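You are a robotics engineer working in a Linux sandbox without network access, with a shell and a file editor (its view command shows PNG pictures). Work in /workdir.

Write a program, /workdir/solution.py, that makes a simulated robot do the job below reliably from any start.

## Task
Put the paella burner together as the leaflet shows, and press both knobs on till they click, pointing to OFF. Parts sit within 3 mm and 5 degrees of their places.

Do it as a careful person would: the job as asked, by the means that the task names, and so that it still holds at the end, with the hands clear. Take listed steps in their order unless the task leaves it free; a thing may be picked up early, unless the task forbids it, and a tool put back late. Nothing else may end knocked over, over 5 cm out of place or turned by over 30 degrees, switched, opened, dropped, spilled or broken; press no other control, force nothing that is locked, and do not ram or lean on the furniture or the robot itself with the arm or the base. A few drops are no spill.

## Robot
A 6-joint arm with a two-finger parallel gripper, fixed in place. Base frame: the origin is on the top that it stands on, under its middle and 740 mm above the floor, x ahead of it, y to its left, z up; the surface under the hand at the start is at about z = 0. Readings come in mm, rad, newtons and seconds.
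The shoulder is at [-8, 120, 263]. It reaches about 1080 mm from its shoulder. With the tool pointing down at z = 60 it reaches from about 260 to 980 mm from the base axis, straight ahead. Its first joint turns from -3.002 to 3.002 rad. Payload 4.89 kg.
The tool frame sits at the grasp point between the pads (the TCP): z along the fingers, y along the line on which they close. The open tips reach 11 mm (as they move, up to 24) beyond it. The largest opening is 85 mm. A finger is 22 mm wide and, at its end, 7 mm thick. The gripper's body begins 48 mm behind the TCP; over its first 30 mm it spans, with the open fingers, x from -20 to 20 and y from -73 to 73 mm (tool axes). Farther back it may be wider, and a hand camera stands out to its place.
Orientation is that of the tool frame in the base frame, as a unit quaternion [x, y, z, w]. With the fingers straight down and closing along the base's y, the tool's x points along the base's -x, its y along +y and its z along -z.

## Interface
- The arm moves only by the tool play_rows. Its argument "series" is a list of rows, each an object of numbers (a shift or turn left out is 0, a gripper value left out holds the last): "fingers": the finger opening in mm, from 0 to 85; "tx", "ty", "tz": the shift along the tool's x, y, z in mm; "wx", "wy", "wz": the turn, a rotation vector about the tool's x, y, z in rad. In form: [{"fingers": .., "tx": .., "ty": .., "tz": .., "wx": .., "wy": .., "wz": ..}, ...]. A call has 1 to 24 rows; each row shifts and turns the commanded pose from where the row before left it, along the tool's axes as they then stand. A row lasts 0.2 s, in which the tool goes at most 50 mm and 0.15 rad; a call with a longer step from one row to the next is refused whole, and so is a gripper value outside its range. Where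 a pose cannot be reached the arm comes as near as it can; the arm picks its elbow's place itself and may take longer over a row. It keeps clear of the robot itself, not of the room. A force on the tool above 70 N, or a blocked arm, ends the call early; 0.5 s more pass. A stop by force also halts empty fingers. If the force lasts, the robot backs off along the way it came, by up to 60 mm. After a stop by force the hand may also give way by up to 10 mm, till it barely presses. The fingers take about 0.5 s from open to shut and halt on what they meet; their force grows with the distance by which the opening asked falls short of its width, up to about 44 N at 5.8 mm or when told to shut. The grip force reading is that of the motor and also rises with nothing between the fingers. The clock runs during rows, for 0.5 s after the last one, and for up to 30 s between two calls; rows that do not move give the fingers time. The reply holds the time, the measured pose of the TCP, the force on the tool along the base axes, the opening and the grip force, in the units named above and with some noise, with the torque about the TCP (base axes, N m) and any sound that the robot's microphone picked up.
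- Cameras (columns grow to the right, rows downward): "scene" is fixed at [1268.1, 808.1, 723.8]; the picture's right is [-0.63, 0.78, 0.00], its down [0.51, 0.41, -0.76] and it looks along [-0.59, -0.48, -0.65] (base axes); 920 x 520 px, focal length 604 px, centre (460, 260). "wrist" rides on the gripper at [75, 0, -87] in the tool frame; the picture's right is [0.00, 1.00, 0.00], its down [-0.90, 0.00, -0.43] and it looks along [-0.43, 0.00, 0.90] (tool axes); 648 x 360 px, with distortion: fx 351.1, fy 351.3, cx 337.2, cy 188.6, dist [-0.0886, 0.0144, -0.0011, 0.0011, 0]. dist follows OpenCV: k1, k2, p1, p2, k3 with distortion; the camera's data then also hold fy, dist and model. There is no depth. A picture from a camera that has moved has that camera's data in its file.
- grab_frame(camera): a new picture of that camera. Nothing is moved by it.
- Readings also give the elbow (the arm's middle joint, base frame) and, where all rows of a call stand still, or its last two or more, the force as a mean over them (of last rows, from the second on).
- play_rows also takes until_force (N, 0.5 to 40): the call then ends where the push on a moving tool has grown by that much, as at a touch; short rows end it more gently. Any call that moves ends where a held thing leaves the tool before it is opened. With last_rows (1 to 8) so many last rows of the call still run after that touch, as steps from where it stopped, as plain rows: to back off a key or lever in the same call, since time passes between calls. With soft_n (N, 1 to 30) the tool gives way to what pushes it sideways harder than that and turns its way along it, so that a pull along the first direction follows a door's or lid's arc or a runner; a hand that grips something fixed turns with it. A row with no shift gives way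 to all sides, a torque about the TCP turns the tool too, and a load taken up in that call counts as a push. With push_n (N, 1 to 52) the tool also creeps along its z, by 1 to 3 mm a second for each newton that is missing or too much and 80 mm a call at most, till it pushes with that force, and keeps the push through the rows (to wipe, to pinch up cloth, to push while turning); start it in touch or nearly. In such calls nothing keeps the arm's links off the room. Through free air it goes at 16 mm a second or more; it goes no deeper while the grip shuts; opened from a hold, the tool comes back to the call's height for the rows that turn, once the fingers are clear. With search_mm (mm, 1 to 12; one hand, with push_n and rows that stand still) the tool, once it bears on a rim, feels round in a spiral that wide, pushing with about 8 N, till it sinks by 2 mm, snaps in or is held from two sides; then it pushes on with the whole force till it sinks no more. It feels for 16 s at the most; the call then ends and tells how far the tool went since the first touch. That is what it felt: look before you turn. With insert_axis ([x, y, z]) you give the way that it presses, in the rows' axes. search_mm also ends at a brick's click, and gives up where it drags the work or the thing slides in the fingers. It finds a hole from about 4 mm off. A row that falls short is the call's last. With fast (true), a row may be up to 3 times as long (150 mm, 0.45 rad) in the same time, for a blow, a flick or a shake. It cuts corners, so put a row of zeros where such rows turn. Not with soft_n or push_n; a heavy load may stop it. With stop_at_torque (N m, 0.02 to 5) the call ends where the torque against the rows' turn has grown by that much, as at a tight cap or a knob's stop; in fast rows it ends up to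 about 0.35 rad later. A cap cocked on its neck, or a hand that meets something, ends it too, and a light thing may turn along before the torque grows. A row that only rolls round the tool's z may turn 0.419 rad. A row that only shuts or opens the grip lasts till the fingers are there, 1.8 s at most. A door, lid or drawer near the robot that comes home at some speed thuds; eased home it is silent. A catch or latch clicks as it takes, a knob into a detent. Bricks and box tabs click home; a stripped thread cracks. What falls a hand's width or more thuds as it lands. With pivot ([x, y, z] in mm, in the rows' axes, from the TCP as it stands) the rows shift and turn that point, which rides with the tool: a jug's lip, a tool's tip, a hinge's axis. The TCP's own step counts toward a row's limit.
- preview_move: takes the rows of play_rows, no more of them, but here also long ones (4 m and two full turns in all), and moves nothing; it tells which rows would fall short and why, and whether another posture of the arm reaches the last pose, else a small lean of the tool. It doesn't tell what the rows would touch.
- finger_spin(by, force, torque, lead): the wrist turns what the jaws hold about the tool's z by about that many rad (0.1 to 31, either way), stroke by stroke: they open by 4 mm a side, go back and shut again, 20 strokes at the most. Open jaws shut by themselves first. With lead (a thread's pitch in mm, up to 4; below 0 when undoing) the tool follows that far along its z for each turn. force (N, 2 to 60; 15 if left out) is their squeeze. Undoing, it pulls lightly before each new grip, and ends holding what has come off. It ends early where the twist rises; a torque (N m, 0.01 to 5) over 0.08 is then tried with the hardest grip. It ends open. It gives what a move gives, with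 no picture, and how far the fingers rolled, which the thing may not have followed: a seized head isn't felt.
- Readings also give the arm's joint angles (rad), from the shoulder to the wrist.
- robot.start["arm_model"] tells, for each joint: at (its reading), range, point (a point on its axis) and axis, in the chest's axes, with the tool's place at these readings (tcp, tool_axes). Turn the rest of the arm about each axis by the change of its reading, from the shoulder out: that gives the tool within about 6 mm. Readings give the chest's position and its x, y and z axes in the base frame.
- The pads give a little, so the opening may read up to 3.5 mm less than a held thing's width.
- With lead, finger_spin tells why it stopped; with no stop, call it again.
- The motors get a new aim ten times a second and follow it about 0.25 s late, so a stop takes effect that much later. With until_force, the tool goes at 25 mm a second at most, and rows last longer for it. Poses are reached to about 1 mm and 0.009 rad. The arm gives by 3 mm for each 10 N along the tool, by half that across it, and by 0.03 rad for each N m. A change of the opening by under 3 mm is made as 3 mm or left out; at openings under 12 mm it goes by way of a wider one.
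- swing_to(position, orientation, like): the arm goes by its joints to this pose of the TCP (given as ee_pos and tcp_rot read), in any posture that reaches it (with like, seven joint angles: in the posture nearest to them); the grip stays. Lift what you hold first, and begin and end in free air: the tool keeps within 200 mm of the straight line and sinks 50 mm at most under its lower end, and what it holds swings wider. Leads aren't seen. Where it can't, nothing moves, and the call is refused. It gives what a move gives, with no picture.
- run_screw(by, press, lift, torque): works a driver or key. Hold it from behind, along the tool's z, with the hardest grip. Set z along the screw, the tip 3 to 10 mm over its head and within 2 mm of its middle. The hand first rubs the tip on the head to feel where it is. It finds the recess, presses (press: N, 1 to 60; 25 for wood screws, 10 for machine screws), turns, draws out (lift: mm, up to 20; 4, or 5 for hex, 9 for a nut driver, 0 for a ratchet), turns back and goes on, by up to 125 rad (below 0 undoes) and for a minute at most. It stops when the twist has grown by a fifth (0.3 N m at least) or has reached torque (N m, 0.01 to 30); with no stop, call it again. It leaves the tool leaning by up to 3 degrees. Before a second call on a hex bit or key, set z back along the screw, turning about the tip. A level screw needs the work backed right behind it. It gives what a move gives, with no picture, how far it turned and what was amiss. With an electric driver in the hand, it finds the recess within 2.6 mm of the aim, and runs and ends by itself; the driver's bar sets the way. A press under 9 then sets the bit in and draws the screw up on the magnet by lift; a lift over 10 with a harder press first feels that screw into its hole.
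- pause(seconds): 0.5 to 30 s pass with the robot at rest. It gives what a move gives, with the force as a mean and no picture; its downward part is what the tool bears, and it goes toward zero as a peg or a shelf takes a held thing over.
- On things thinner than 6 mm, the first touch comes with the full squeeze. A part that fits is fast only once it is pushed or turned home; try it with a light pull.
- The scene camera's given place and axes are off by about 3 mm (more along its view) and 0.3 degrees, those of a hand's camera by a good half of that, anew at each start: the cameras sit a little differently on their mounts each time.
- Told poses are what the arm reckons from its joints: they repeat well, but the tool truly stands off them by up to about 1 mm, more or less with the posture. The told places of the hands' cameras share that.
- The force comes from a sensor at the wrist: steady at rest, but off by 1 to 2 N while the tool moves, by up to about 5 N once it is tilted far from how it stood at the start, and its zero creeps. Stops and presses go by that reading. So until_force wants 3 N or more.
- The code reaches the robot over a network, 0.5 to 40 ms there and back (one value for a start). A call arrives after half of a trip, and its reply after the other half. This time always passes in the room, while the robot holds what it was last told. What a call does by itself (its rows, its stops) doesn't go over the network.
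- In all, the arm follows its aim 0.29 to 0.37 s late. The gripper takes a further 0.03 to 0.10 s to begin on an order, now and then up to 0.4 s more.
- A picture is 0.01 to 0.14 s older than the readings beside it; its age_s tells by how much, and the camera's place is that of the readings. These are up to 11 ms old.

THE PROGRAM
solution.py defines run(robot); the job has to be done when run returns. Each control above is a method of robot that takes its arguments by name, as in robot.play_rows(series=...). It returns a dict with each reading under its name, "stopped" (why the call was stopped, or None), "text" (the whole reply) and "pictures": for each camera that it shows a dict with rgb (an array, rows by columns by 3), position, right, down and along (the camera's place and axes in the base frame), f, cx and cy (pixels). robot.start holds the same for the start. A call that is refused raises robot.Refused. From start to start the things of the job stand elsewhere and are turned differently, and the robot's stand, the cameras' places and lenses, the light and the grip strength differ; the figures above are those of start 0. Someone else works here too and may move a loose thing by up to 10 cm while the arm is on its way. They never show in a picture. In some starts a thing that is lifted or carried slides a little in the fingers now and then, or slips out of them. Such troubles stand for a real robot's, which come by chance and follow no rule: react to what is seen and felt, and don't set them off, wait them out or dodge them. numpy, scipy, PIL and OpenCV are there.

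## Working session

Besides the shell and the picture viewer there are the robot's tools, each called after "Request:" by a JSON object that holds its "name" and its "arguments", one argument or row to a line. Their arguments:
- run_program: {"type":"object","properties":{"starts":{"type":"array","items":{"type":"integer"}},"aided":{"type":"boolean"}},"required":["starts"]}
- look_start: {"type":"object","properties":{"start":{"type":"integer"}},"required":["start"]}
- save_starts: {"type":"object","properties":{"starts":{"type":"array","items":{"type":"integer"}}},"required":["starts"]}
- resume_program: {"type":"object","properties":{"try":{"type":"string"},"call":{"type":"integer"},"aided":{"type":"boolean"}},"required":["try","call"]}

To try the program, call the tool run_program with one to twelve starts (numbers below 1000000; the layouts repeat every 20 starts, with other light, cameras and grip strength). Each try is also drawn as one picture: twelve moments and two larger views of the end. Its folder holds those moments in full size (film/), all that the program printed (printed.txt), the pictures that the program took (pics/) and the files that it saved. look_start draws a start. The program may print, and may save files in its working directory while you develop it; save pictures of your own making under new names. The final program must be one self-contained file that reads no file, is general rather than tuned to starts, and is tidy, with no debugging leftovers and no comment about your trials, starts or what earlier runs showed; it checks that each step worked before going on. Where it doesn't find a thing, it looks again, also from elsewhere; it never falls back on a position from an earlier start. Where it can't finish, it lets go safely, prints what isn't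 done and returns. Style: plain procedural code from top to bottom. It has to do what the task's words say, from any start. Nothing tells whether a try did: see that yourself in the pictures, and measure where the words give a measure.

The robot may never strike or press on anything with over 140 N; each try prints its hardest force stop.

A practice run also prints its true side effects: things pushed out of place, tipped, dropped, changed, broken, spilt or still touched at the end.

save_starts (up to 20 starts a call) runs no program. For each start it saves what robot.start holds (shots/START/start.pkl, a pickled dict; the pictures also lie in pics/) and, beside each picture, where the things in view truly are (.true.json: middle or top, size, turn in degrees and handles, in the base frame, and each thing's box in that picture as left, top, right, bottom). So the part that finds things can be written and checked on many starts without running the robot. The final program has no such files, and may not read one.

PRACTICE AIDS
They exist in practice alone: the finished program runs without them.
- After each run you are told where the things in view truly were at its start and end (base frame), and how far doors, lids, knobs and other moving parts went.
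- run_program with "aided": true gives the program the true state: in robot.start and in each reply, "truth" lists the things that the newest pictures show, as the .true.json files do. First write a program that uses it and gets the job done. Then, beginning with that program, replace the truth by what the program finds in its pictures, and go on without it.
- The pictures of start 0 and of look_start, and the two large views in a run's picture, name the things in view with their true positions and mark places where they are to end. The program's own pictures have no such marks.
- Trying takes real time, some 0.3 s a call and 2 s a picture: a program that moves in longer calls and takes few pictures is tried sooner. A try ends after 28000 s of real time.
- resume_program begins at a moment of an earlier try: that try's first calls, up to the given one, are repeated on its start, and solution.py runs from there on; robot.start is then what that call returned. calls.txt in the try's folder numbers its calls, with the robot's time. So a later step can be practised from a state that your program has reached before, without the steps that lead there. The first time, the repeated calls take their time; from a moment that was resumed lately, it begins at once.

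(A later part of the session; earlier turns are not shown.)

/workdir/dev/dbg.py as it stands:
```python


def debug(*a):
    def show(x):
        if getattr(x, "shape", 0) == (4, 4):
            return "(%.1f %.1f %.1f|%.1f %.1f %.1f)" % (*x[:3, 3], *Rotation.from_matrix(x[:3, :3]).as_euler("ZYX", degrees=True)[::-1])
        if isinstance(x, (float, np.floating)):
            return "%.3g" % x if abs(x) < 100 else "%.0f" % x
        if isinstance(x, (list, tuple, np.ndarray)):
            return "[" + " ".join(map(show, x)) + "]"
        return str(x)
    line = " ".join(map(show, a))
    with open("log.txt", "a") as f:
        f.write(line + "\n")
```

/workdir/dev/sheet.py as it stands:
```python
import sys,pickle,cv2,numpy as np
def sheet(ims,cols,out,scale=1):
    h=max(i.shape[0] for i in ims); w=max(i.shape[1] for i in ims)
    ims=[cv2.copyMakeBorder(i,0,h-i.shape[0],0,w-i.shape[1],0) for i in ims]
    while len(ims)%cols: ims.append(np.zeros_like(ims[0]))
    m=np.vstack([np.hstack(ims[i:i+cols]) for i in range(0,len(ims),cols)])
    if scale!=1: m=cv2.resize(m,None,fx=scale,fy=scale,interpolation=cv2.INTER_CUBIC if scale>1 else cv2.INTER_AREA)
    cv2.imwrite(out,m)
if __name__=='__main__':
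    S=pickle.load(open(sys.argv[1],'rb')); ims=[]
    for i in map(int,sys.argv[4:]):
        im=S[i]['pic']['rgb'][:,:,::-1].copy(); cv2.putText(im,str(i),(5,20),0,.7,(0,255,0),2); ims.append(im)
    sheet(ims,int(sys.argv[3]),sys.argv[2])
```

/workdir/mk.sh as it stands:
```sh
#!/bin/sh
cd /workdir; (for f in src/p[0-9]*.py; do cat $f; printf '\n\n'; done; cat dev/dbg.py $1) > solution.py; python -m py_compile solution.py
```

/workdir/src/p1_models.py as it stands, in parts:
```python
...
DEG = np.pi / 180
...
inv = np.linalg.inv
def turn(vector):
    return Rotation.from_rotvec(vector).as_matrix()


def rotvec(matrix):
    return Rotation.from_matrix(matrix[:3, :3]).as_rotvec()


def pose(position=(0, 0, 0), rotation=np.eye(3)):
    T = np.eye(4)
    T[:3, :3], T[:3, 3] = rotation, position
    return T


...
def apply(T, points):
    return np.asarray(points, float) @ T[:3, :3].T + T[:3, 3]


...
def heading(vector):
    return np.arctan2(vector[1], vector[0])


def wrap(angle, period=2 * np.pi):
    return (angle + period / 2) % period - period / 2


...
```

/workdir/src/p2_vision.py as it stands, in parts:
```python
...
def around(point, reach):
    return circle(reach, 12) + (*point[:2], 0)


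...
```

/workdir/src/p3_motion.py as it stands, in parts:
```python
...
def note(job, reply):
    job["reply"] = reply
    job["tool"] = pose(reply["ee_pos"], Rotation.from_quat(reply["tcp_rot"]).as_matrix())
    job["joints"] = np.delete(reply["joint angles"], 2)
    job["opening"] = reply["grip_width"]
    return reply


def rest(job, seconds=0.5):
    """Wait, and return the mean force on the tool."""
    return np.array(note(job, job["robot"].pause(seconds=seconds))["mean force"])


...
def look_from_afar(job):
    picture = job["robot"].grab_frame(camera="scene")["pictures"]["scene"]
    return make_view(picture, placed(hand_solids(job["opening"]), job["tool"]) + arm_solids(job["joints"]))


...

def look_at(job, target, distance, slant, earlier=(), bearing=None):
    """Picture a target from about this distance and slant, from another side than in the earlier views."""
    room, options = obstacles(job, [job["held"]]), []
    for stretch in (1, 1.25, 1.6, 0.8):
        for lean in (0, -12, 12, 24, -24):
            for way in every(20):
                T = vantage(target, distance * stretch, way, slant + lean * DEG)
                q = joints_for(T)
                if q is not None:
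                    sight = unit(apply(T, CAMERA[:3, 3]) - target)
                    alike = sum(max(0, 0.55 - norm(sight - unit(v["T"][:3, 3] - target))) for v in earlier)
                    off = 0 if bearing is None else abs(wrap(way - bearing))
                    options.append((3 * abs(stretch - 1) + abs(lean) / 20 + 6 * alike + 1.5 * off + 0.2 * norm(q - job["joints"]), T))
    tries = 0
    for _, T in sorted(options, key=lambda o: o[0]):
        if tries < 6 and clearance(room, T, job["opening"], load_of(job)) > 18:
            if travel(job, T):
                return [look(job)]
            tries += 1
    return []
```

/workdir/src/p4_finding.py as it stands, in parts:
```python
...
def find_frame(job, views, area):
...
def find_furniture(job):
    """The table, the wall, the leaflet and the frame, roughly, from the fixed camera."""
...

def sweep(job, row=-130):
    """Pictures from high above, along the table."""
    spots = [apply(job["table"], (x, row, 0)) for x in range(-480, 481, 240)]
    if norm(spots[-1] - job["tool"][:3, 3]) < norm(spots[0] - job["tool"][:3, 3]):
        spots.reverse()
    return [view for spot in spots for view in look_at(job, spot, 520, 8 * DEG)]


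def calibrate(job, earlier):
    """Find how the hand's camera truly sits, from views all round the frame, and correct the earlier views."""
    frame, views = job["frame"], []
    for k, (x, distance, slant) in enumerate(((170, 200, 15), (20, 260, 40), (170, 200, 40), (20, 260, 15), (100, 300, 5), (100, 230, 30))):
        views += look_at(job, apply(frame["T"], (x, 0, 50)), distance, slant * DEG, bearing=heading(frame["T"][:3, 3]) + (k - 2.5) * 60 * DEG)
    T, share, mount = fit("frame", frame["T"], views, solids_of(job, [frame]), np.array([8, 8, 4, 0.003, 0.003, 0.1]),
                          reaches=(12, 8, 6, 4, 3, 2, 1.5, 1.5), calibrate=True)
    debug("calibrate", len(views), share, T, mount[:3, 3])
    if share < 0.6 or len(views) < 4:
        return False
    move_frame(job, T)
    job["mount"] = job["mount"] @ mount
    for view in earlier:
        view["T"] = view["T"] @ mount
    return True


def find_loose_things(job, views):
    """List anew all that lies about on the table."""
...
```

View /workdir/runs/007_start5/film.png

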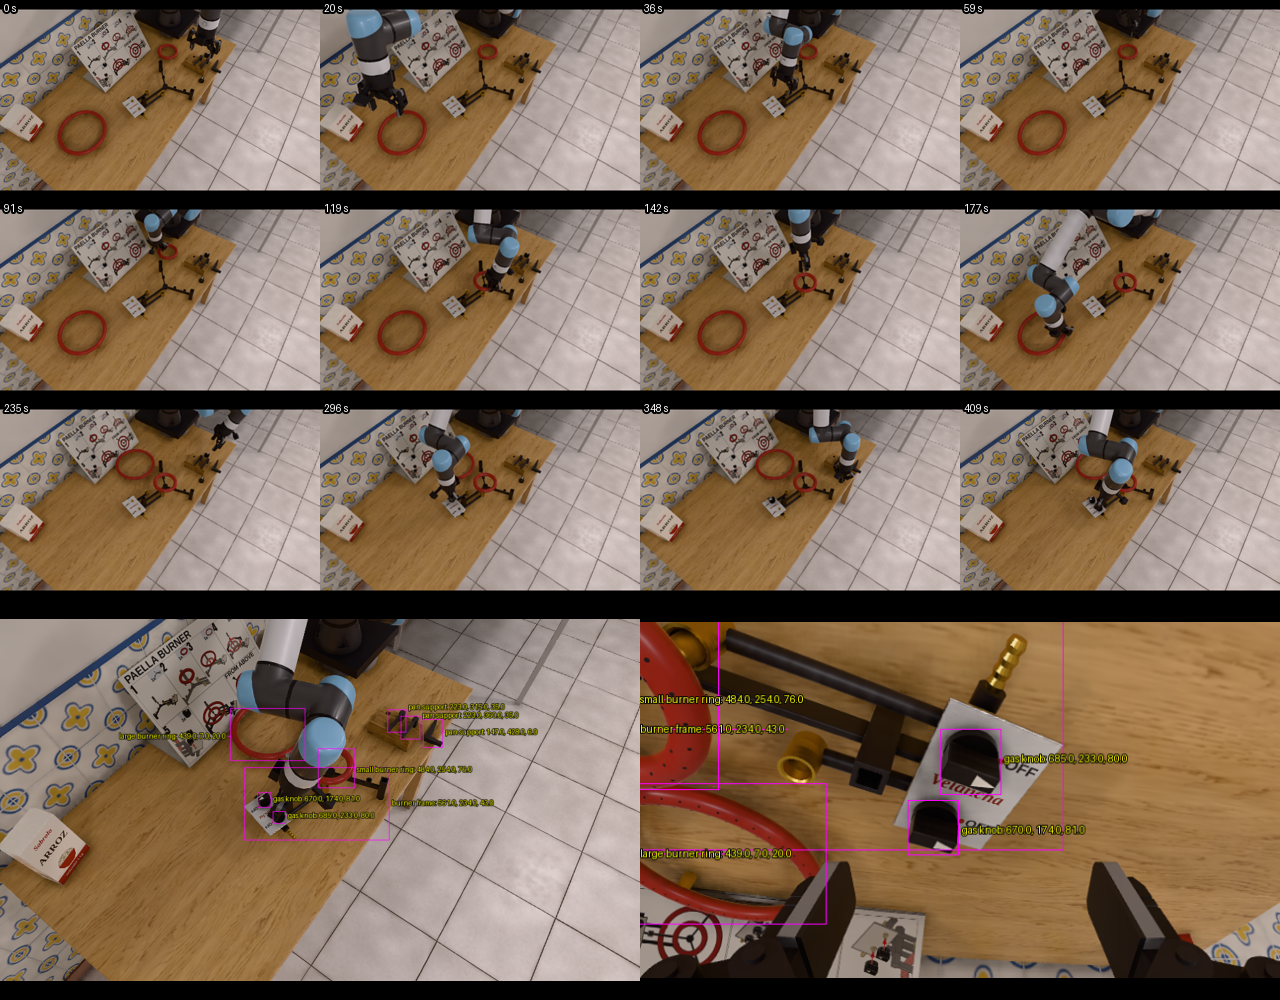

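```bash
cd /workdir/runs/007_start5 && ls; ls pics | head -8; ls pics | wc -l; awk 'NR>=118 && NR<=140' calls.txt | cut -c1-260; stat -c '%y %n' pics/*.png | awk '{print substr($2,1,8),$4}' | sed -n '1~4p' | tr '\n' ' '
```

```text
calls.txt
film
film.png
log.txt
pics
printed.txt
solution.py
000_scene.json
000_scene.png
000_wrist.json
000_wrist.png
001_scene.json
001_scene.png
004_wrist.json
004_wrist.png
98
118 171.9 s pause
119 172.7 s play_rows
120 173.7 s pause
121 175.5 s play_rows
122 176.5 s pause
123 177.3 s play_rows
124 178.3 s pause
125 179.2 s play_rows
126 180.2 s pause
127 180.2 s grab_frame
128 182.4 s play_rows
129 183.4 s pause
130 184.5 s play_rows
131 185.5 s pause
132 186.5 s pause
133 192.0 s play_rows
134 193.5 s play_rows
135 194.5 s pause
136 199.0 s play_rows
137 200.0 s pause
138 200.0 s grab_frame
139 203.9 s play_rows
140 204.9 s pause
00:00:00 pics/000_scene.png 00:00:00 pics/008_wrist.png 00:00:00 pics/020_scene.png 00:00:00 pics/035_wrist.png 00:00:00 pics/047_wrist.png 00:00:00 pics/074_wrist.png 00:00:00 pics/122_wrist.png 00:00:00 pics/150_wrist.png 00:00:00 pics/176_wrist.png 00:00:00 pics/200_wrist.png 00:00:00 pics/249_wrist.png 00:00:00 pics/274_wrist.png 00:00:00 pics/327_wrist.png 
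```

```bash
cd /workdir/runs/007_start5 && cat > /workdir/dev/pp.py <<'E'
import sys,glob,cv2
sys.path.insert(0,'/workdir/dev')
from sheet import sheet
run=glob.glob(f'/workdir/runs/{sys.argv[1]}*')[0]
ims=[]
for n in sys.argv[4:]:
    f=glob.glob(f'{run}/pics/{int(n):03d}_*.png')[0]; im=cv2.imread(f); im=(255*(im/255.)**.8).astype('uint8'); cv2.putText(im,n,(5,20),0,.7,(0,255,0),2); ims.append(im)
sheet(ims,int(sys.argv[2]),'/tmp/a.png',float(sys.argv[3]))
E
grep -n grab calls.txt | awk '{printf "%s ", $1}' | sed 's/[0-9]*://g'; echo; ls pics/*.png | sed 's/pics.//;s/.png//' | tr '\n' ' '
```

```text
1 4 7 10 13 16 17 20 23 26 29 32 35 36 39 42 46 51 62 71 74 100 103 108 111 116 127 138 141 146 150 153 156 161 172 181 184 214 217 222 225 230 241 250 253 287 290 
000_scene 000_wrist 001_scene 004_wrist 008_wrist 011_wrist 015_wrist 019_wrist 020_scene 024_wrist 027_wrist 031_wrist 035_wrist 038_wrist 042_wrist 043_scene 047_wrist 050_wrist 055_wrist 061_wrist 074_wrist 085_wrist 088_wrist 119_wrist 122_wrist 128_wrist 132_wrist 138_wrist 150_wrist 162_wrist 166_wrist 171_wrist 176_wrist 179_wrist 183_wrist 188_wrist 200_wrist 210_wrist 213_wrist 245_wrist 249_wrist 254_wrist 257_wrist 263_wrist 274_wrist 284_wrist 287_wrist 323_wrist 327_wrist 
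```

```bash
cd /workdir && python dev/pp.py 007 3 1 4 8 85 88 210 213
```

```text
(no output)
```

View /tmp/a.png

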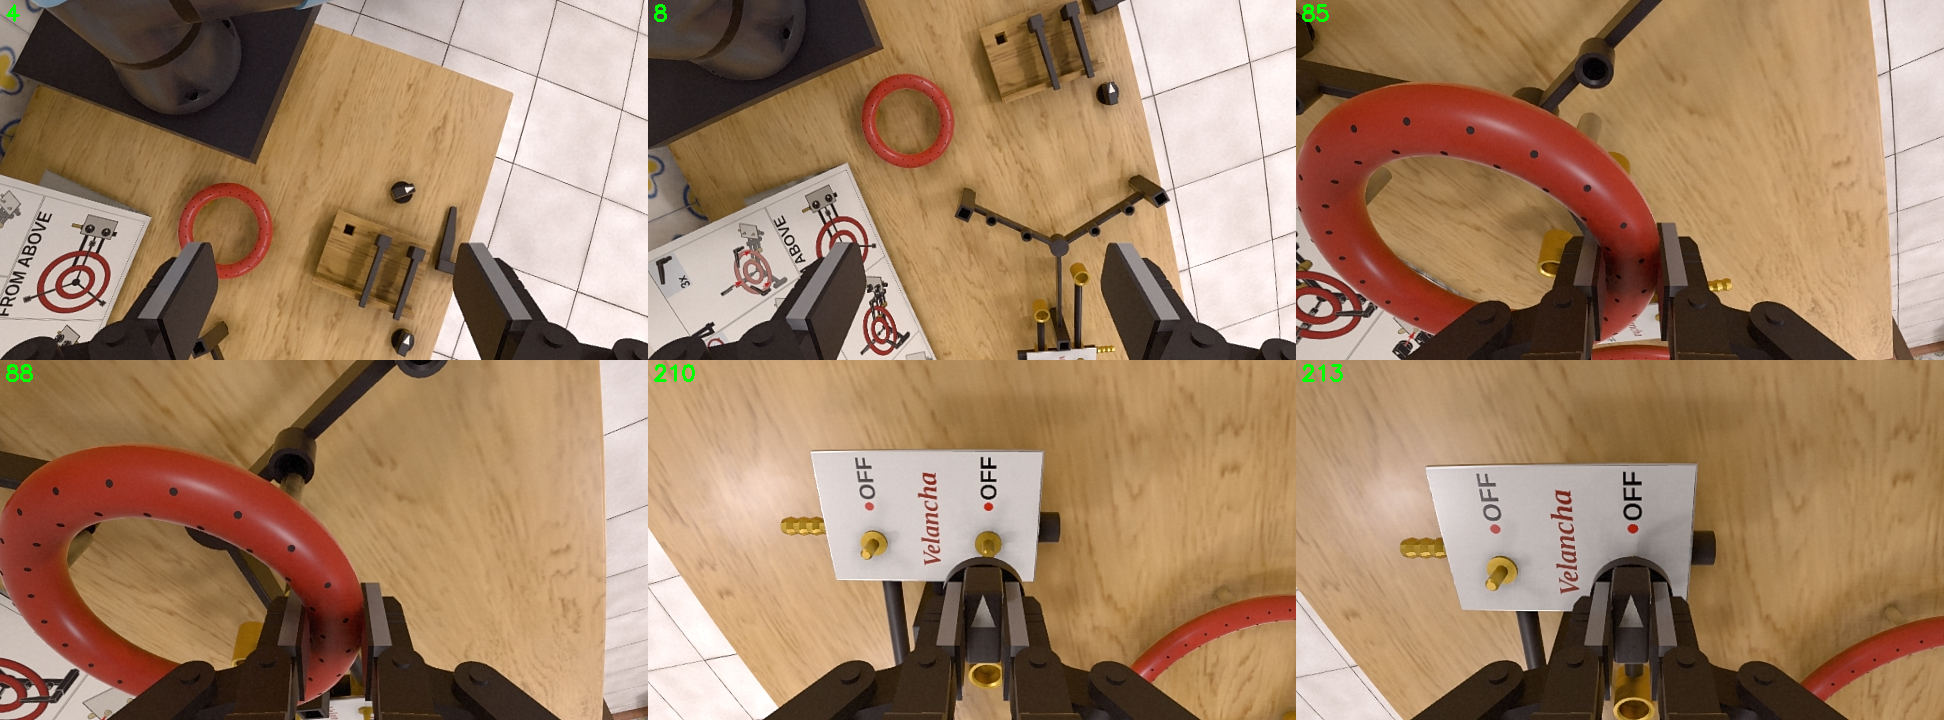

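```bash
cd /workdir && cat > dev/ex4.py <<'E'

import time
def run(robot):
    job={"robot":robot}
    note(job,robot.start)
    T0=job["tool"].copy(); cmd=T0.copy()
    def step(tag,n=1,wait=0.5,**r):
        nonlocal cmd
        t=time.time()
        robot.play_rows(series=[r]*n)
        for _ in range(n): cmd=cmd@pose([r.get(k,0) for k in("tx","ty","tz")],turn([r.get(k,0) for k in("wx","wy","wz")]))
        rest(job,wait)
        E=inv(cmd)@job["tool"]
        debug(tag,r,n,'cmd',(inv(T0)@cmd)[:3,3],'err',np.round(E[:3,3],2),np.round(rotvec(E)*1e3,1),time.time()-t)
    step('a',5,tz=20.)
    step('a',1,tz=0.)
    step('a',1,2.0,tz=0.)
    for v in (.3,.3,.3,.3,.3,-.3,-.3,-.3,-.3,-.3,1,-1,2,-2): step('x',tx=v)
    for v in (.3,.3,.3,.3,-.3,-.3,-.3,-.3,1,-1): step('y',ty=v)
    for v in (.3,.3,.3,.3,-.3,-.3,-.3,-.3): step('z',tz=v)
    for v in (.002,.002,.002,-.002,-.002,-.002): step('wz',wz=v)
    for k in range(3):
        step('up',3,tz=-4.); step('down',3,tz=4.)
    for k in range(5): step('down',3,tz=1.5)
    p=robot.grab_frame(camera="wrist")["pictures"]["wrist"]
    debug({k:v for k,v in p.items() if k!='rgb'})
E
./mk.sh dev/ex4.py; df -h /workdir | tail -1
```

```text
/dev/vda        252G  1.7G   80G   3% /
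```

Request:
{"name": "run_program", "arguments": {
  "starts": [5]
}}

```text
start 5: the program ran to its end; ended at 103 s after 105 calls; force stops 0; side effects: none; picture: runs/008_start5/film.png
truly, at the start (base frame, mm): burner frame middle [561.0, 235.0, 43.0], turned -15.0 degrees; small burner ring middle [244.0, 113.0, 20.0], turned -153.0 degrees; large burner ring middle [934.0, 63.0, 20.0], turned 101.0 degrees; pan support middle [223.0, 360.0, 35.0], turned -180.0 degrees; pan support middle [223.0, 315.0, 35.0], turned -180.0 degrees; pan support middle [147.0, 428.0, 6.0], turned 4.0 degrees; gas knob middle [303.0, 392.0, 12.0], turned 177.0 degrees; gas knob middle [109.0, 323.0, 12.0], turned 130.0 degrees; support holder middle [215.0, 315.0, 27.0], turned -180.0 degrees
truly, at the end (base frame, mm): burner frame middle [561.0, 235.0, 43.0], turned -15.0 degrees; small burner ring middle [244.0, 113.0, 20.0], turned -153.0 degrees; large burner ring middle [934.0, 63.0, 20.0], turned 101.0 degrees; pan support middle [223.0, 360.0, 35.0], turned -180.0 degrees; pan support middle [147.0, 428.0, 6.0], turned 4.0 degrees; gas knob middle [303.0, 392.0, 12.0], turned 177.0 degrees; support holder middle [215.0, 315.0, 27.0], turned -180.0 degrees
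```

```bash
cd /workdir; cat runs/008_start5/log.txt
```

```text
a {'tz': 20.0} 5 cmd [-1.71e-13 -1.71e-13 100] err [0.4 0.1 0.2] [-0 0 0] 1.9
a {'tz': 0.0} 1 cmd [-1.71e-13 -1.71e-13 100] err [0.4 0.1 0.2] [-0 0 0] 1.24
a {'tz': 0.0} 1 cmd [-1.71e-13 -1.71e-13 100] err [0.4 0.1 0.2] [-0 0 0] 3.41
x {'tx': 0.3} 1 cmd [0.3 -1.14e-13 100] err [0.1 0.1 0.2] [-0 0 0] 1.1
x {'tx': 0.3} 1 cmd [0.6 -1.71e-13 100] err [-0.2 0.1 0.2] [-0 0 0] 2.25
x {'tx': 0.3} 1 cmd [0.9 -1.14e-13 100] err [-0.5 0.1 0.2] [-0 0 0] 1.56
x {'tx': 0.3} 1 cmd [1.2 -1.71e-13 100] err [-0 -0 0.2] [-0 0 0] 1.37
x {'tx': 0.3} 1 cmd [1.5 -1.71e-13 100] err [-0.3 0.1 0.2] [-0 0 0] 2.08
x {'tx': -0.3} 1 cmd [1.2 -1.71e-13 100] err [-0.1 -0 0.2] [-0 0 0] 1.18
x {'tx': -0.3} 1 cmd [0.9 -1.14e-13 100] err [0.3 -0 0.2] [-0 0 0] 1.13
x {'tx': -0.3} 1 cmd [0.6 -1.71e-13 100] err [0.5 -0 0.2] [-0 0 0] 1.94
x {'tx': -0.3} 1 cmd [0.3 -1.14e-13 100] err [0.2 0.7 0.2] [-0 0 0] 1.51
x {'tx': -0.3} 1 cmd [-1.71e-13 -1.71e-13 100] err [-0.1 -0.2 0.4] [-0 0 0] 1.28
x {'tx': 1} 1 cmd [1 -1.14e-13 100] err [0.3 0.1 0.4] [-0 0 0] 2.15
x {'tx': -1} 1 cmd [-1.71e-13 -1.71e-13 100] err [-0.4 0 0.5] [-0 0 0] 1.45
x {'tx': 2} 1 cmd [2 -1.71e-13 100] err [0.3 0.3 0.5] [-0 0 0] 1.41
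x {'tx': -2} 1 cmd [-1.71e-13 -1.71e-13 100] err [-0.1 0.5 0.4] [-0 0 0] 2.03
y {'ty': 0.3} 1 cmd [-1.14e-13 0.3 100] err [-0.1 0.2 0.4] [-0 0 0] 1.32
y {'ty': 0.3} 1 cmd [-1.14e-13 0.6 100] err [-0.1 -0.1 0.4] [-0 0 0] 1.26
y {'ty': 0.3} 1 cmd [-1.14e-13 0.9 100] err [-0.1 -0.4 0.4] [-0 0 0] 2.1
y {'ty': 0.3} 1 cmd [-1.14e-13 1.2 100] err [0.6 0.3 0.3] [-0 0 0] 1.31
y {'ty': -0.3} 1 cmd [-1.14e-13 0.9 100] err [0.6 0.7 0.3] [-0 0 0] 1.37
y {'ty': -0.3} 1 cmd [-1.14e-13 0.6 100] err [-0.2 0 0.4] [-0 0 0] 2
y {'ty': -0.3} 1 cmd [-1.14e-13 0.3 100] err [-0.2 0.3 0.4] [-0 0 0] 1.2
y {'ty': -0.3} 1 cmd [-1.71e-13 -1.71e-13 100] err [-0.2 0.6 0.4] [-0 0 0] 1.39
y {'ty': 1} 1 cmd [-1.14e-13 1 100] err [-0.2 -0.4 0.4] [-0 0 0] 2.04
y {'ty': -1} 1 cmd [-1.71e-13 -1.71e-13 100] err [-0.2 0.6 0.4] [-0 0 0] 1.33
z {'tz': 0.3} 1 cmd [-1.71e-13 -1.14e-13 100] err [-0.2 0.6 0.1] [-0 0 0] 1.3
z {'tz': 0.3} 1 cmd [-1.14e-13 -1.71e-13 101] err [-0.2 0.6 -0.2] [-0 0 0] 1.85
z {'tz': 0.3} 1 cmd [-5.68e-14 -1.14e-13 101] err [-0.2 0.6 -0.5] [-0 0 0] 1.15
z {'tz': 0.3} 1 cmd [0 -1.14e-13 101] err [-0.4 0.5 0.3] [-0 0 0] 1.26
z {'tz': -0.3} 1 cmd [-5.68e-14 -1.14e-13 101] err [-0.3 0.5 0.7] [-0 0 0] 1.95
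z {'tz': -0.3} 1 cmd [-1.14e-13 -1.71e-13 101] err [-0.3 0.6 -0] [-0 0 0] 1.15
z {'tz': -0.3} 1 cmd [-1.71e-13 -1.14e-13 100] err [-0.3 0.6 0.3] [-0 0 0] 1.26
z {'tz': -0.3} 1 cmd [-1.71e-13 -1.71e-13 100] err [-0.3 0.6 0.6] [-0 0 0] 1.9
wz {'wz': 0.002} 1 cmd [-1.71e-13 -1.71e-13 100] err [-0.3 0.6 0.6] [-0 0 -2] 1.39
wz {'wz': 0.002} 1 cmd [-1.71e-13 -1.71e-13 100] err [-0.3 0.6 0.6] [-0 0 -4] 1.22
wz {'wz': 0.002} 1 cmd [-1.71e-13 -1.71e-13 100] err [-0.29 0.7 0.6] [0 0 2] 1.97
wz {'wz': -0.002} 1 cmd [-1.71e-13 -1.71e-13 100] err [-0.3 0.7 0.6] [0 0 4] 1.2
wz {'wz': -0.002} 1 cmd [-1.71e-13 -1.71e-13 100] err [-0.3 0.7 0.6] [0 0 -2] 1.06
wz {'wz': -0.002} 1 cmd [-1.71e-13 -1.71e-13 100] err [-0.3 0.6 0.6] [0 0 -0] 1.84
up {'tz': -4.0} 3 cmd [-1.71e-13 -1.14e-13 88] err [-0.1 0.48 0.4] [0 0 -0] 1.34
down {'tz': 4.0} 3 cmd [-1.71e-13 -1.71e-13 100] err [0 0.4 0.5] [0 0 -0] 1.19
up {'tz': -4.0} 3 cmd [-1.71e-13 -1.14e-13 88] err [0.2 0.28 -0] [0 0 -0] 2.02
down {'tz': 4.0} 3 cmd [-1.71e-13 -1.71e-13 100] err [0.1 0.3 0.2] [0 0 -0] 1.33
up {'tz': -4.0} 3 cmd [-1.71e-13 -1.14e-13 88] err [0.1 0.38 0.5] [0 0 -0] 2.13
down {'tz': 4.0} 3 cmd [-1.71e-13 -1.71e-13 100] err [0.1 0.1 0.2] [0 0 -0] 1.31
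down {'tz': 1.5} 3 cmd [-5.68e-14 -1.14e-13 105] err [0.2 0.41 -0.1] [0 0 -0] 1.45
down {'tz': 1.5} 3 cmd [0 0 109] err [0 0.32 0.3] [0 0 -0] 2.23
down {'tz': 1.5} 3 cmd [5.68e-14 5.68e-14 114] err [0.1 0.53 -0.1] [0 0 -0] 1.55
down {'tz': 1.5} 3 cmd [1.14e-13 1.14e-13 118] err [0.4 0.04 0.2] [0 0 -0] 2.28
down {'tz': 1.5} 3 cmd [1.71e-13 1.71e-13 123] err [0.1 0.44 -0.5] [0 0 -0] 1.61
{'position': array([321.6, 381.9, 280.6]), 'right': array([ 1.4e-03,  1.0e+00, -3.0e-04]), 'down': array([ 0.9035, -0.0011,  0.4286]), 'along': array([ 4.286e-01, -9.000e-04, -9.035e-01]), 'f': 351.1, 'cx': 337.2, 'cy': 188.6, 'fy': 351.3, 'dist': array([-0.0886,  0.0144, -0.0011,  0.0011,  0.    ]), 'model': 'radial', 'age_s': 0.11}
```

```bash
cd /workdir && python - <<'E'
p='src/p3_motion.py'; s=open(p).read()
s=s.replace('def look_at(job, target, distance, slant, earlier=(), bearing=None):','def look_at(job, target, distance, slant, earlier=(), bearings=()):')
s=s.replace('off = 0 if bearing is None else abs(wrap(way - bearing))','off = min((abs(wrap(way - bearing)) for bearing in bearings), default=0)')
open(p,'w').write(s)
p='src/p4_finding.py'; s=open(p).read()
a=s.index('def sweep'); b=s.index('def calibrate')
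s=s[:a]+'''def sweep(job):
    """Pictures from high above: along the table and, with the camera turned, back again."""
    toward = np.sign(apply(inv(job["table"]), job["tool"][:3, 3])[0]) or 1
    stops = [(x, -90, 0) for x in range(480, -481, -240)] + [(x, -170, 90) for x in (-330, 0, 330)]
    views = []
    for x, y, across in stops:
        bearing = heading(job["table"][:3, 0]) + across * DEG
        views += look_at(job, apply(job["table"], (toward * x, y, 0)), 520, 8 * DEG, bearings=(bearing, bearing + np.pi))
    return views


'''+s[b:]
s=s.replace('bearing=heading(frame["T"][:3, 3]) + (k - 2.5) * 60 * DEG)','bearings=[heading(frame["T"][:3, 3]) + (k - 2.5) * 60 * DEG])')
open(p,'w').write(s)
E
cat >> dev/dbg.py <<'E'


import pickle, time
_shots = [0]
_make_view = make_view


def make_view(picture, hidden_by=()):
    view = _make_view(picture, hidden_by)
    view["shot"] = _shots[0]
    _shots[0] += 1
    return view


def _strip(x):
    if isinstance(x, dict):
        return {k: _strip(v) for k, v in x.items() if k not in ("rgb", "maps", "robot", "pictures")}
    if isinstance(x, (list, tuple)):
        return [_strip(v) for v in x]
    return x


def dump(name, job, **things):
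    keep = {k: v for k, v in job.items() if k not in ("robot", "reply")}
    with open("dump.pkl", "ab") as f:
        pickle.dump((name, keep, things if "part" not in things else dict(_strip(things), part=things["part"])) if "part" in things else (name, keep, _strip(things)), f)
E
cat > dev/ex5.py <<'E'

def run(robot):
    job = {"robot": robot, "held": None, "mount": np.eye(4), "hub": None, "failed grips": []}
    note(job, robot.start)
    t=time.time()
    find_furniture(job)
    views = sweep(job)
    debug(len(views), find_frame(job, views, around(job["frame"]["T"][:3, 3], 120)))
    find_loose_things(job, views)
    calibrate(job, views)
    dump("survey", job, views=views+[look_from_afar(job)])
    debug(time.time()-t, time.process_time())
E
cat >> dev/load.py <<'E'

def undump(run):
    run=glob.glob(f'/workdir/runs/{run}')[0]
    pics=sorted(glob.glob(run+'/pics/*.png'),key=lambda f:int(f.split('/')[-1].split('_')[0])); pics=[p for p in pics if not p.split('/')[-1].startswith('000_')]
    def fill(x):
        if isinstance(x,dict):
            if 'shot' in x and 'rgb' not in x: x['rgb']=cv2.imread(pics[x['shot']])[:,:,::-1].copy(); x['maps']={}
            elif 'kind' not in x: [fill(v) for v in x.values()]
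        elif isinstance(x,list): [fill(v) for v in x]
    out=[]
    with open(run+'/dump.pkl','rb') as f:
        while True:
            try: out.append(pickle.load(f))
            except EOFError: break
    for o in out: fill(o[2])
    return out
E
./mk.sh dev/ex5.py
```

```text
(no output)
```

Request:
{"name": "run_program", "arguments": {
  "starts": [0,1,2,4,5,7,8,9,10,11,14,15]
}}

```text
start 0: the program ran to its end; ended at 69 s after 46 calls; force stops 0; side effects: none; picture: runs/009_start0/film.png
truly, at the start (base frame, mm): burner frame middle [618.0, 294.0, 43.0], turned -92.0 degrees; small burner ring middle [213.0, 118.0, 20.0], turned -165.0 degrees; large burner ring middle [946.0, 212.0, 20.0], turned -158.0 degrees; pan support middle [38.0, 359.0, 7.0], turned -13.0 degrees; pan support middle [411.0, 272.0, 6.0], turned -91.0 degrees; pan support middle [223.0, 320.0, 35.0], turned 180.0 degrees; gas knob middle [313.0, 238.0, 12.0], turned 13.0 degrees; gas knob middle [344.0, 394.0, 12.0], turned -118.0 degrees; support holder middle [215.0, 365.0, 27.0], turned 180.0 degrees
truly, at the end (base frame, mm): burner frame middle [618.0, 294.0, 43.0], turned -92.0 degrees; small burner ring middle [213.0, 118.0, 20.0], turned -165.0 degrees; large burner ring middle [946.0, 212.0, 20.0], turned -158.0 degrees; pan support middle [38.0, 359.0, 7.0], turned -13.0 degrees; pan support middle [411.0, 272.0, 6.0], turned -91.0 degrees; pan support middle [223.0, 320.0, 35.0], turned 180.0 degrees; gas knob middle [313.0, 238.0, 12.0], turned 13.0 degrees; gas knob middle [344.0, 394.0, 12.0], turned -118.0 degrees; leaflet middle [542.0, -71.0, 133.0], turned -175.0 degrees

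start 1: the program ran to its end; ended at 65 s after 45 calls; force stops 0; side effects: none; picture: runs/009_start1/film.png
truly, at the start (base frame, mm): burner frame middle [524.0, 212.0, 43.0], turned 175.0 degrees; small burner ring middle [229.0, 111.0, 20.0], turned -178.0 degrees; large burner ring middle [902.0, 266.0, 20.0], turned -143.0 degrees; pan support middle [223.0, 360.0, 35.0], turned -180.0 degrees; pan support middle [68.0, 379.0, 7.0], turned 1.0 degrees; pan support middle [71.0, 249.0, 6.0], turned 85.0 degrees; gas knob middle [678.0, 412.0, 12.0], turned -160.0 degrees; gas knob middle [302.0, 407.0, 12.0], turned -94.0 degrees; support holder middle [215.0, 315.0, 27.0], turned -180.0 degrees
truly, at the end (base frame, mm): burner frame middle [524.0, 212.0, 43.0], turned 175.0 degrees; small burner ring middle [229.0, 111.0, 20.0], turned -178.0 degrees; large burner ring middle [902.0, 266.0, 20.0], turned -143.0 degrees; pan support middle [223.0, 360.0, 35.0], turned -180.0 degrees; pan support middle [68.0, 379.0, 7.0], turned 1.0 degrees; pan support middle [71.0, 249.0, 6.0], turned 85.0 degrees; gas knob middle [678.0, 412.0, 12.0], turned -160.0 degrees; gas knob middle [302.0, 407.0, 12.0], turned -94.0 degrees; leaflet middle [468.0, -104.0, 133.0], turned -172.0 degrees; support holder middle [215.0, 315.0, 27.0], turned -180.0 degrees

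start 2: the program ran to its end; ended at 66 s after 45 calls; force stops 0; side effects: none; picture: runs/009_start2/film.png
truly, at the start (base frame, mm): burner frame middle [527.0, 199.0, 43.0], turned 177.0 degrees; small burner ring middle [226.0, 142.0, 20.0], turned -160.0 degrees; large burner ring middle [909.0, 219.0, 20.0], turned 120.0 degrees; pan support middle [60.0, 337.0, 6.0], turned 137.0 degrees; pan support middle [269.0, 399.0, 7.0], turned 169.0 degrees; pan support middle [247.0, 269.0, 35.0], turned -178.0 degrees; gas knob middle [598.0, 392.0, 12.0], turned -58.0 degrees; gas knob middle [348.0, 389.0, 12.0], turned 132.0 degrees; support holder middle [237.0, 314.0, 27.0], turned -178.0 degrees; leaflet middle [494.0, -105.0, 133.0], turned -169.0 degrees
truly, at the end (base frame, mm): burner frame middle [527.0, 199.0, 43.0], turned 177.0 degrees; small burner ring middle [226.0, 142.0, 20.0], turned -160.0 degrees; large burner ring middle [909.0, 219.0, 20.0], turned 120.0 degrees; pan support middle [60.0, 337.0, 6.0], turned 137.0 degrees; pan support middle [269.0, 399.0, 7.0], turned 169.0 degrees; pan support middle [247.0, 269.0, 35.0], turned -178.0 degrees; gas knob middle [598.0, 392.0, 12.0], turned -58.0 degrees; gas knob middle [348.0, 389.0, 12.0], turned 132.0 degrees; leaflet middle [494.0, -105.0, 133.0], turned -169.0 degrees; support holder middle [237.0, 314.0, 27.0], turned -178.0 degrees

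start 4: the program ran to its end; ended at 63 s after 45 calls; force stops 0; side effects: none; picture: runs/009_start4/film.png
truly, at the start (base frame, mm): burner frame middle [548.0, 212.0, 43.0], turned -176.0 degrees; small burner ring middle [270.0, 128.0, 20.0], turned -165.0 degrees; large burner ring middle [891.0, 198.0, 20.0], turned -176.0 degrees; pan support middle [220.0, 413.0, 6.0], turned 152.0 degrees; pan support middle [223.0, 315.0, 35.0], turned 180.0 degrees; pan support middle [119.0, 207.0, 6.0], turned -117.0 degrees; gas knob middle [320.0, 280.0, 12.0], turned -111.0 degrees; gas knob middle [602.0, 412.0, 12.0], turned -167.0 degrees; leaflet middle [528.0, -79.0, 133.0], turned -176.0 degrees
truly, at the end (base frame, mm): burner frame middle [548.0, 212.0, 43.0], turned -176.0 degrees; small burner ring middle [270.0, 128.0, 20.0], turned -165.0 degrees; large burner ring middle [891.0, 198.0, 20.0], turned -176.0 degrees; pan support middle [220.0, 413.0, 6.0], turned 152.0 degrees; pan support middle [223.0, 315.0, 35.0], turned 180.0 degrees; pan support middle [119.0, 207.0, 6.0], turned -117.0 degrees; gas knob middle [320.0, 280.0, 12.0], turned -111.0 degrees; gas knob middle [602.0, 412.0, 12.0], turned -167.0 degrees; leaflet middle [528.0, -79.0, 133.0], turned -176.0 degrees; support holder middle [215.0, 315.0, 27.0], turned -180.0 degrees

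start 5: the program ran to its end; ended at 62 s after 45 calls; force stops 0; side effects: none; picture: runs/009_start5/film.png
truly, at the start (base frame, mm): burner frame middle [561.0, 235.0, 43.0], turned -15.0 degrees; small burner ring middle [244.0, 113.0, 20.0], turned -153.0 degrees; large burner ring middle [934.0, 63.0, 20.0], turned 101.0 degrees; pan support middle [223.0, 360.0, 35.0], turned -180.0 degrees; pan support middle [223.0, 315.0, 35.0], turned -180.0 degrees; pan support middle [147.0, 428.0, 6.0], turned 4.0 degrees; gas knob middle [303.0, 392.0, 12.0], turned 177.0 degrees; gas knob middle [109.0, 323.0, 12.0], turned 130.0 degrees; support holder middle [215.0, 315.0, 27.0], turned -180.0 degrees
truly, at the end (base frame, mm): burner frame middle [561.0, 235.0, 43.0], turned -15.0 degrees; small burner ring middle [244.0, 113.0, 20.0], turned -153.0 degrees; large burner ring middle [934.0, 63.0, 20.0], turned 101.0 degrees; pan support middle [223.0, 360.0, 35.0], turned -180.0 degrees; pan support middle [223.0, 315.0, 35.0], turned -180.0 degrees; pan support middle [147.0, 428.0, 6.0], turned 4.0 degrees; gas knob middle [303.0, 392.0, 12.0], turned 177.0 degrees; gas knob middle [109.0, 323.0, 12.0], turned 130.0 degrees; leaflet middle [475.0, -105.0, 133.0], turned 178.0 degrees; support holder middle [215.0, 315.0, 27.0], turned -180.0 degrees

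start 7: the program ran to its end; ended at 81 s after 49 calls; force stops 0; side effects: pressed on dining crockery shelf with the arm or base; picture: runs/009_start7/film.png
truly, at the start (base frame, mm): burner frame middle [332.0, -447.0, 43.0], turned 99.0 degrees; small burner ring middle [206.0, -145.0, 20.0], turned 125.0 degrees; large burner ring middle [252.0, -806.0, 20.0], turned -180.0 degrees; pan support middle [349.0, 16.0, 7.0], turned 1.0 degrees; pan support middle [414.0, -123.0, 35.0], turned 90.0 degrees; pan support middle [369.0, -123.0, 35.0], turned 90.0 degrees; gas knob middle [459.0, -219.0, 12.0], turned 43.0 degrees; gas knob middle [525.0, -171.0, 12.0], turned 121.0 degrees; support holder middle [414.0, -115.0, 27.0], turned 90.0 degrees; leaflet middle [8.0, -485.0, 133.0], turned 90.0 degrees
truly, at the end (base frame, mm): burner frame middle [332.0, -447.0, 43.0], turned 99.0 degrees; small burner ring middle [206.0, -145.0, 20.0], turned 125.0 degrees; large burner ring middle [252.0, -806.0, 20.0], turned -180.0 degrees; pan support middle [349.0, 16.0, 7.0], turned 1.0 degrees; pan support middle [414.0, -123.0, 35.0], turned 90.0 degrees; pan support middle [369.0, -123.0, 35.0], turned 90.0 degrees; gas knob middle [459.0, -219.0, 12.0], turned 43.0 degrees; gas knob middle [525.0, -171.0, 12.0], turned 121.0 degrees; leaflet middle [8.0, -485.0, 133.0], turned 90.0 degrees; support holder middle [414.0, -115.0, 27.0], turned 90.0 degrees

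start 8: the program ran to its end; ended at 70 s after 47 calls; force stops 0; side effects: none; picture: runs/009_start8/film.png
truly, at the start (base frame, mm): burner frame middle [515.0, 285.0, 43.0], turned 180.0 degrees; small burner ring middle [220.0, 182.0, 20.0], turned -148.0 degrees; large burner ring middle [873.0, 281.0, 20.0], turned -128.0 degrees; pan support middle [251.0, 418.0, 34.0], turned 138.0 degrees; pan support middle [99.0, 340.0, 7.0], turned -24.0 degrees; pan support middle [240.0, 320.0, 35.0], turned -178.0 degrees; gas knob middle [485.0, 481.0, 12.0], turned -46.0 degrees; gas knob middle [61.0, 420.0, 12.0], turned -94.0 degrees; leaflet middle [520.0, -70.0, 133.0], turned 177.0 degrees
truly, at the end (base frame, mm): burner frame middle [515.0, 285.0, 43.0], turned 180.0 degrees; small burner ring middle [220.0, 182.0, 20.0], turned -148.0 degrees; large burner ring middle [873.0, 281.0, 20.0], turned -128.0 degrees; pan support middle [251.0, 418.0, 34.0], turned 138.0 degrees; pan support middle [99.0, 340.0, 7.0], turned -24.0 degrees; pan support middle [240.0, 320.0, 35.0], turned -178.0 degrees; gas knob middle [485.0, 481.0, 12.0], turned -46.0 degrees; gas knob middle [61.0, 420.0, 12.0], turned -94.0 degrees; support holder middle [230.0, 364.0, 27.0], turned -178.0 degrees; leaflet middle [520.0, -70.0, 133.0], turned 177.0 degrees

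start 9: the program ran to its end; ended at 68 s after 45 calls; force stops 0; side effects: none; picture: runs/009_start9/film.png
truly, at the start (base frame, mm): burner frame middle [553.0, 216.0, 43.0], turned 176.0 degrees; small burner ring middle [271.0, 142.0, 20.0], turned -147.0 degrees; large burner ring middle [975.0, 194.0, 20.0], turned 22.0 degrees; pan support middle [85.0, 373.0, 6.0], turned 162.0 degrees; pan support middle [229.0, 316.0, 35.0], turned 177.0 degrees; pan support middle [339.0, 405.0, 6.0], turned 0.0 degrees; gas knob middle [495.0, 408.0, 12.0], turned -94.0 degrees; gas knob middle [423.0, 419.0, 12.0], turned 87.0 degrees; support holder middle [220.0, 316.0, 27.0], turned 177.0 degrees
truly, at the end (base frame, mm): burner frame middle [553.0, 216.0, 43.0], turned 176.0 degrees; small burner ring middle [271.0, 142.0, 20.0], turned -147.0 degrees; large burner ring middle [975.0, 194.0, 20.0], turned 22.0 degrees; pan support middle [85.0, 373.0, 6.0], turned 162.0 degrees; pan support middle [229.0, 316.0, 35.0], turned 177.0 degrees; pan support middle [339.0, 405.0, 6.0], turned 0.0 degrees; gas knob middle [495.0, 408.0, 12.0], turned -94.0 degrees; gas knob middle [423.0, 419.0, 12.0], turned 87.0 degrees; leaflet middle [497.0, -61.0, 133.0], turned 180.0 degrees; support holder middle [220.0, 316.0, 27.0], turned 177.0 degrees

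start 10: the program ran to its end; ended at 66 s after 45 calls; force stops 0; side effects: none; picture: runs/009_start10/film.png
truly, at the start (base frame, mm): burner frame middle [515.0, 185.0, 43.0], turned 180.0 degrees; small burner ring middle [207.0, 74.0, 20.0], turned 178.0 degrees; large burner ring middle [900.0, 186.0, 20.0], turned 107.0 degrees; pan support middle [255.0, 362.0, 6.0], turned 144.0 degrees; pan support middle [102.0, 349.0, 6.0], turned 116.0 degrees; pan support middle [225.0, 236.0, 35.0], turned 178.0 degrees; gas knob middle [518.0, 365.0, 12.0], turned 113.0 degrees; gas knob middle [308.0, 274.0, 12.0], turned 13.0 degrees
truly, at the end (base frame, mm): burner frame middle [515.0, 185.0, 43.0], turned 180.0 degrees; small burner ring middle [207.0, 74.0, 20.0], turned 178.0 degrees; large burner ring middle [900.0, 186.0, 20.0], turned 107.0 degrees; pan support middle [255.0, 362.0, 6.0], turned 144.0 degrees; pan support middle [102.0, 349.0, 6.0], turned 116.0 degrees; pan support middle [225.0, 236.0, 35.0], turned 178.0 degrees; gas knob middle [518.0, 365.0, 12.0], turned 113.0 degrees; gas knob middle [308.0, 274.0, 12.0], turned 13.0 degrees; leaflet middle [490.0, -157.0, 133.0], turned -170.0 degrees; support holder middle [218.0, 282.0, 27.0], turned 178.0 degrees

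start 11: the program ran to its end; ended at 65 s after 45 calls; force stops 0; side effects: none; picture: runs/009_start11/film.png
truly, at the start (base frame, mm): burner frame middle [538.0, 310.0, 43.0], turned 9.0 degrees; small burner ring middle [248.0, 185.0, 20.0], turned -152.0 degrees; large burner ring middle [912.0, 275.0, 20.0], turned -138.0 degrees; pan support middle [223.0, 410.0, 35.0], turned -180.0 degrees; pan support middle [191.0, 480.0, 6.0], turned 0.0 degrees; pan support middle [93.0, 194.0, 6.0], turned -130.0 degrees; gas knob middle [312.0, 392.0, 12.0], turned -134.0 degrees; gas knob middle [308.0, 453.0, 12.0], turned -55.0 degrees; support holder middle [215.0, 365.0, 27.0], turned -180.0 degrees
truly, at the end (base frame, mm): burner frame middle [538.0, 310.0, 43.0], turned 9.0 degrees; small burner ring middle [248.0, 185.0, 20.0], turned -152.0 degrees; large burner ring middle [912.0, 275.0, 20.0], turned -138.0 degrees; pan support middle [223.0, 410.0, 35.0], turned -180.0 degrees; pan support middle [191.0, 480.0, 6.0], turned 0.0 degrees; pan support middle [93.0, 194.0, 6.0], turned -130.0 degrees; gas knob middle [312.0, 392.0, 12.0], turned -134.0 degrees; gas knob middle [308.0, 453.0, 12.0], turned -55.0 degrees; leaflet middle [458.0, -33.0, 133.0], turned 179.0 degrees; support holder middle [215.0, 365.0, 27.0], turned -180.0 degrees

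start 14: the program ran to its end; ended at 64 s after 45 calls; force stops 0; side effects: none; picture: runs/009_start14/film.png
truly, at the start (base frame, mm): burner frame middle [519.0, 234.0, 43.0], turned 179.0 degrees; small burner ring middle [231.0, 138.0, 20.0], turned -158.0 degrees; large burner ring middle [865.0, 216.0, 20.0], turned -69.0 degrees; pan support middle [133.0, 390.0, 6.0], turned 175.0 degrees; pan support middle [280.0, 338.0, 35.0], turned 22.0 degrees; pan support middle [112.0, 286.0, 6.0], turned 96.0 degrees; gas knob middle [547.0, 390.0, 12.0], turned -140.0 degrees; gas knob middle [439.0, 414.0, 12.0], turned -175.0 degrees; support holder middle [215.0, 315.0, 27.0], turned -180.0 degrees
truly, at the end (base frame, mm): burner frame middle [525.0, 166.0, 43.0], turned -171.0 degrees; small burner ring middle [231.0, 138.0, 20.0], turned -158.0 degrees; large burner ring middle [865.0, 216.0, 20.0], turned -69.0 degrees; pan support middle [133.0, 390.0, 6.0], turned 175.0 degrees; pan support middle [280.0, 338.0, 35.0], turned 22.0 degrees; pan support middle [112.0, 286.0, 6.0], turned 96.0 degrees; gas knob middle [547.0, 390.0, 12.0], turned -140.0 degrees; gas knob middle [439.0, 414.0, 12.0], turned -175.0 degrees; leaflet middle [487.0, -103.0, 133.0], turned -178.0 degrees; support holder middle [215.0, 315.0, 27.0], turned -180.0 degrees

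start 15: the program ran to its end; ended at 73 s after 48 calls; force stops 0; side effects: none; picture: runs/009_start15/film.png
truly, at the start (base frame, mm): burner frame middle [333.0, -462.0, 42.0], turned 90.0 degrees; small burner ring middle [235.0, -99.0, 20.0], turned 104.0 degrees; large burner ring middle [214.0, -824.0, 20.0], turned 99.0 degrees; pan support middle [438.0, -194.0, 6.0], turned -52.0 degrees; pan support middle [390.0, 19.0, 6.0], turned -3.0 degrees; pan support middle [498.0, -177.0, 6.0], turned -18.0 degrees; gas knob middle [519.0, -382.0, 12.0], turned -133.0 degrees; gas knob middle [486.0, 34.0, 12.0], turned 160.0 degrees; leaflet middle [61.0, -446.0, 133.0], turned 89.0 degrees
truly, at the end (base frame, mm): burner frame middle [333.0, -462.0, 42.0], turned 90.0 degrees; small burner ring middle [235.0, -99.0, 20.0], turned 104.0 degrees; large burner ring middle [214.0, -824.0, 20.0], turned 99.0 degrees; pan support middle [438.0, -194.0, 6.0], turned -52.0 degrees; pan support middle [390.0, 19.0, 6.0], turned -3.0 degrees; pan support middle [498.0, -177.0, 6.0], turned -18.0 degrees; gas knob middle [519.0, -382.0, 12.0], turned -133.0 degrees; gas knob middle [486.0, 34.0, 12.0], turned 160.0 degrees; leaflet middle [61.0, -446.0, 133.0], turned 89.0 degrees; support holder middle [415.0, -115.0, 27.0], turned 90.0 degrees
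```

```bash
cd /workdir; for d in runs/009*; do echo $d $(grep -h -E 'calibrate|^[0-9]' $d/log.txt | tr '\n' ' '); done
```

```text
runs/009_start0 8 True calibrate 6 0.928 (622.8 374.0 -0.5|0.1 -0.0 -92.1) [-1.28 0.783 -1.67] 116 18.9
runs/009_start1 8 True calibrate 6 0.873 (604.8 203.5 -2.0|-0.0 0.0 174.6) [-0.357 0.171 -2.95] 114 19.2
runs/009_start10 8 True calibrate 6 0.912 (595.0 186.6 -0.9|-0.1 0.1 -180.0) [-0.327 -1.01 -2.34] 117 19
runs/009_start11 8 True calibrate 6 0.898 (458.8 298.3 -1.4|-0.0 0.1 8.8) [-0.0837 -1.22 2.14] 123 20.2
runs/009_start14 8 True calibrate 6 0.055 (601.1 232.6 3.1|0.0 0.1 178.7) [0.767 2.82 -0.898] 105 18.3
runs/009_start15 8 True calibrate 6 0.873 (333.0 -542.6 -0.9|-0.1 0.1 90.4) [0.294 0.374 -4.79] 95.6 17.5
runs/009_start2 8 True calibrate 6 0.907 (605.1 194.1 -0.7|-0.0 -0.0 176.8) [0.697 0.741 0.93] 119 20.1
runs/009_start4 8 True calibrate 6 0.919 (627.9 216.3 -1.4|-0.0 0.1 -175.9) [0.452 0.317 2.58] 92.7 17.4
runs/009_start5 8 True calibrate 6 0.907 (484.6 255.0 -0.6|0.0 0.2 -15.4) [1.07 -0.42 -1.45] 91.1 17.2
runs/009_start7 8 True calibrate 6 0.926 (344.1 -527.9 -1.4|0.0 0.0 98.8) [1.03 -0.556 1.65] 121 17.6
runs/009_start8 8 True calibrate 6 0.923 (594.4 284.6 -1.3|-0.1 -0.1 179.9) [-0.122 -0.319 1.11] 121 18.9
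runs/009_start9 8 True calibrate 6 0.922 (634.6 211.3 -1.2|-0.1 0.0 176.4) [-0.5 0.372 3.8] 125 21.5
```

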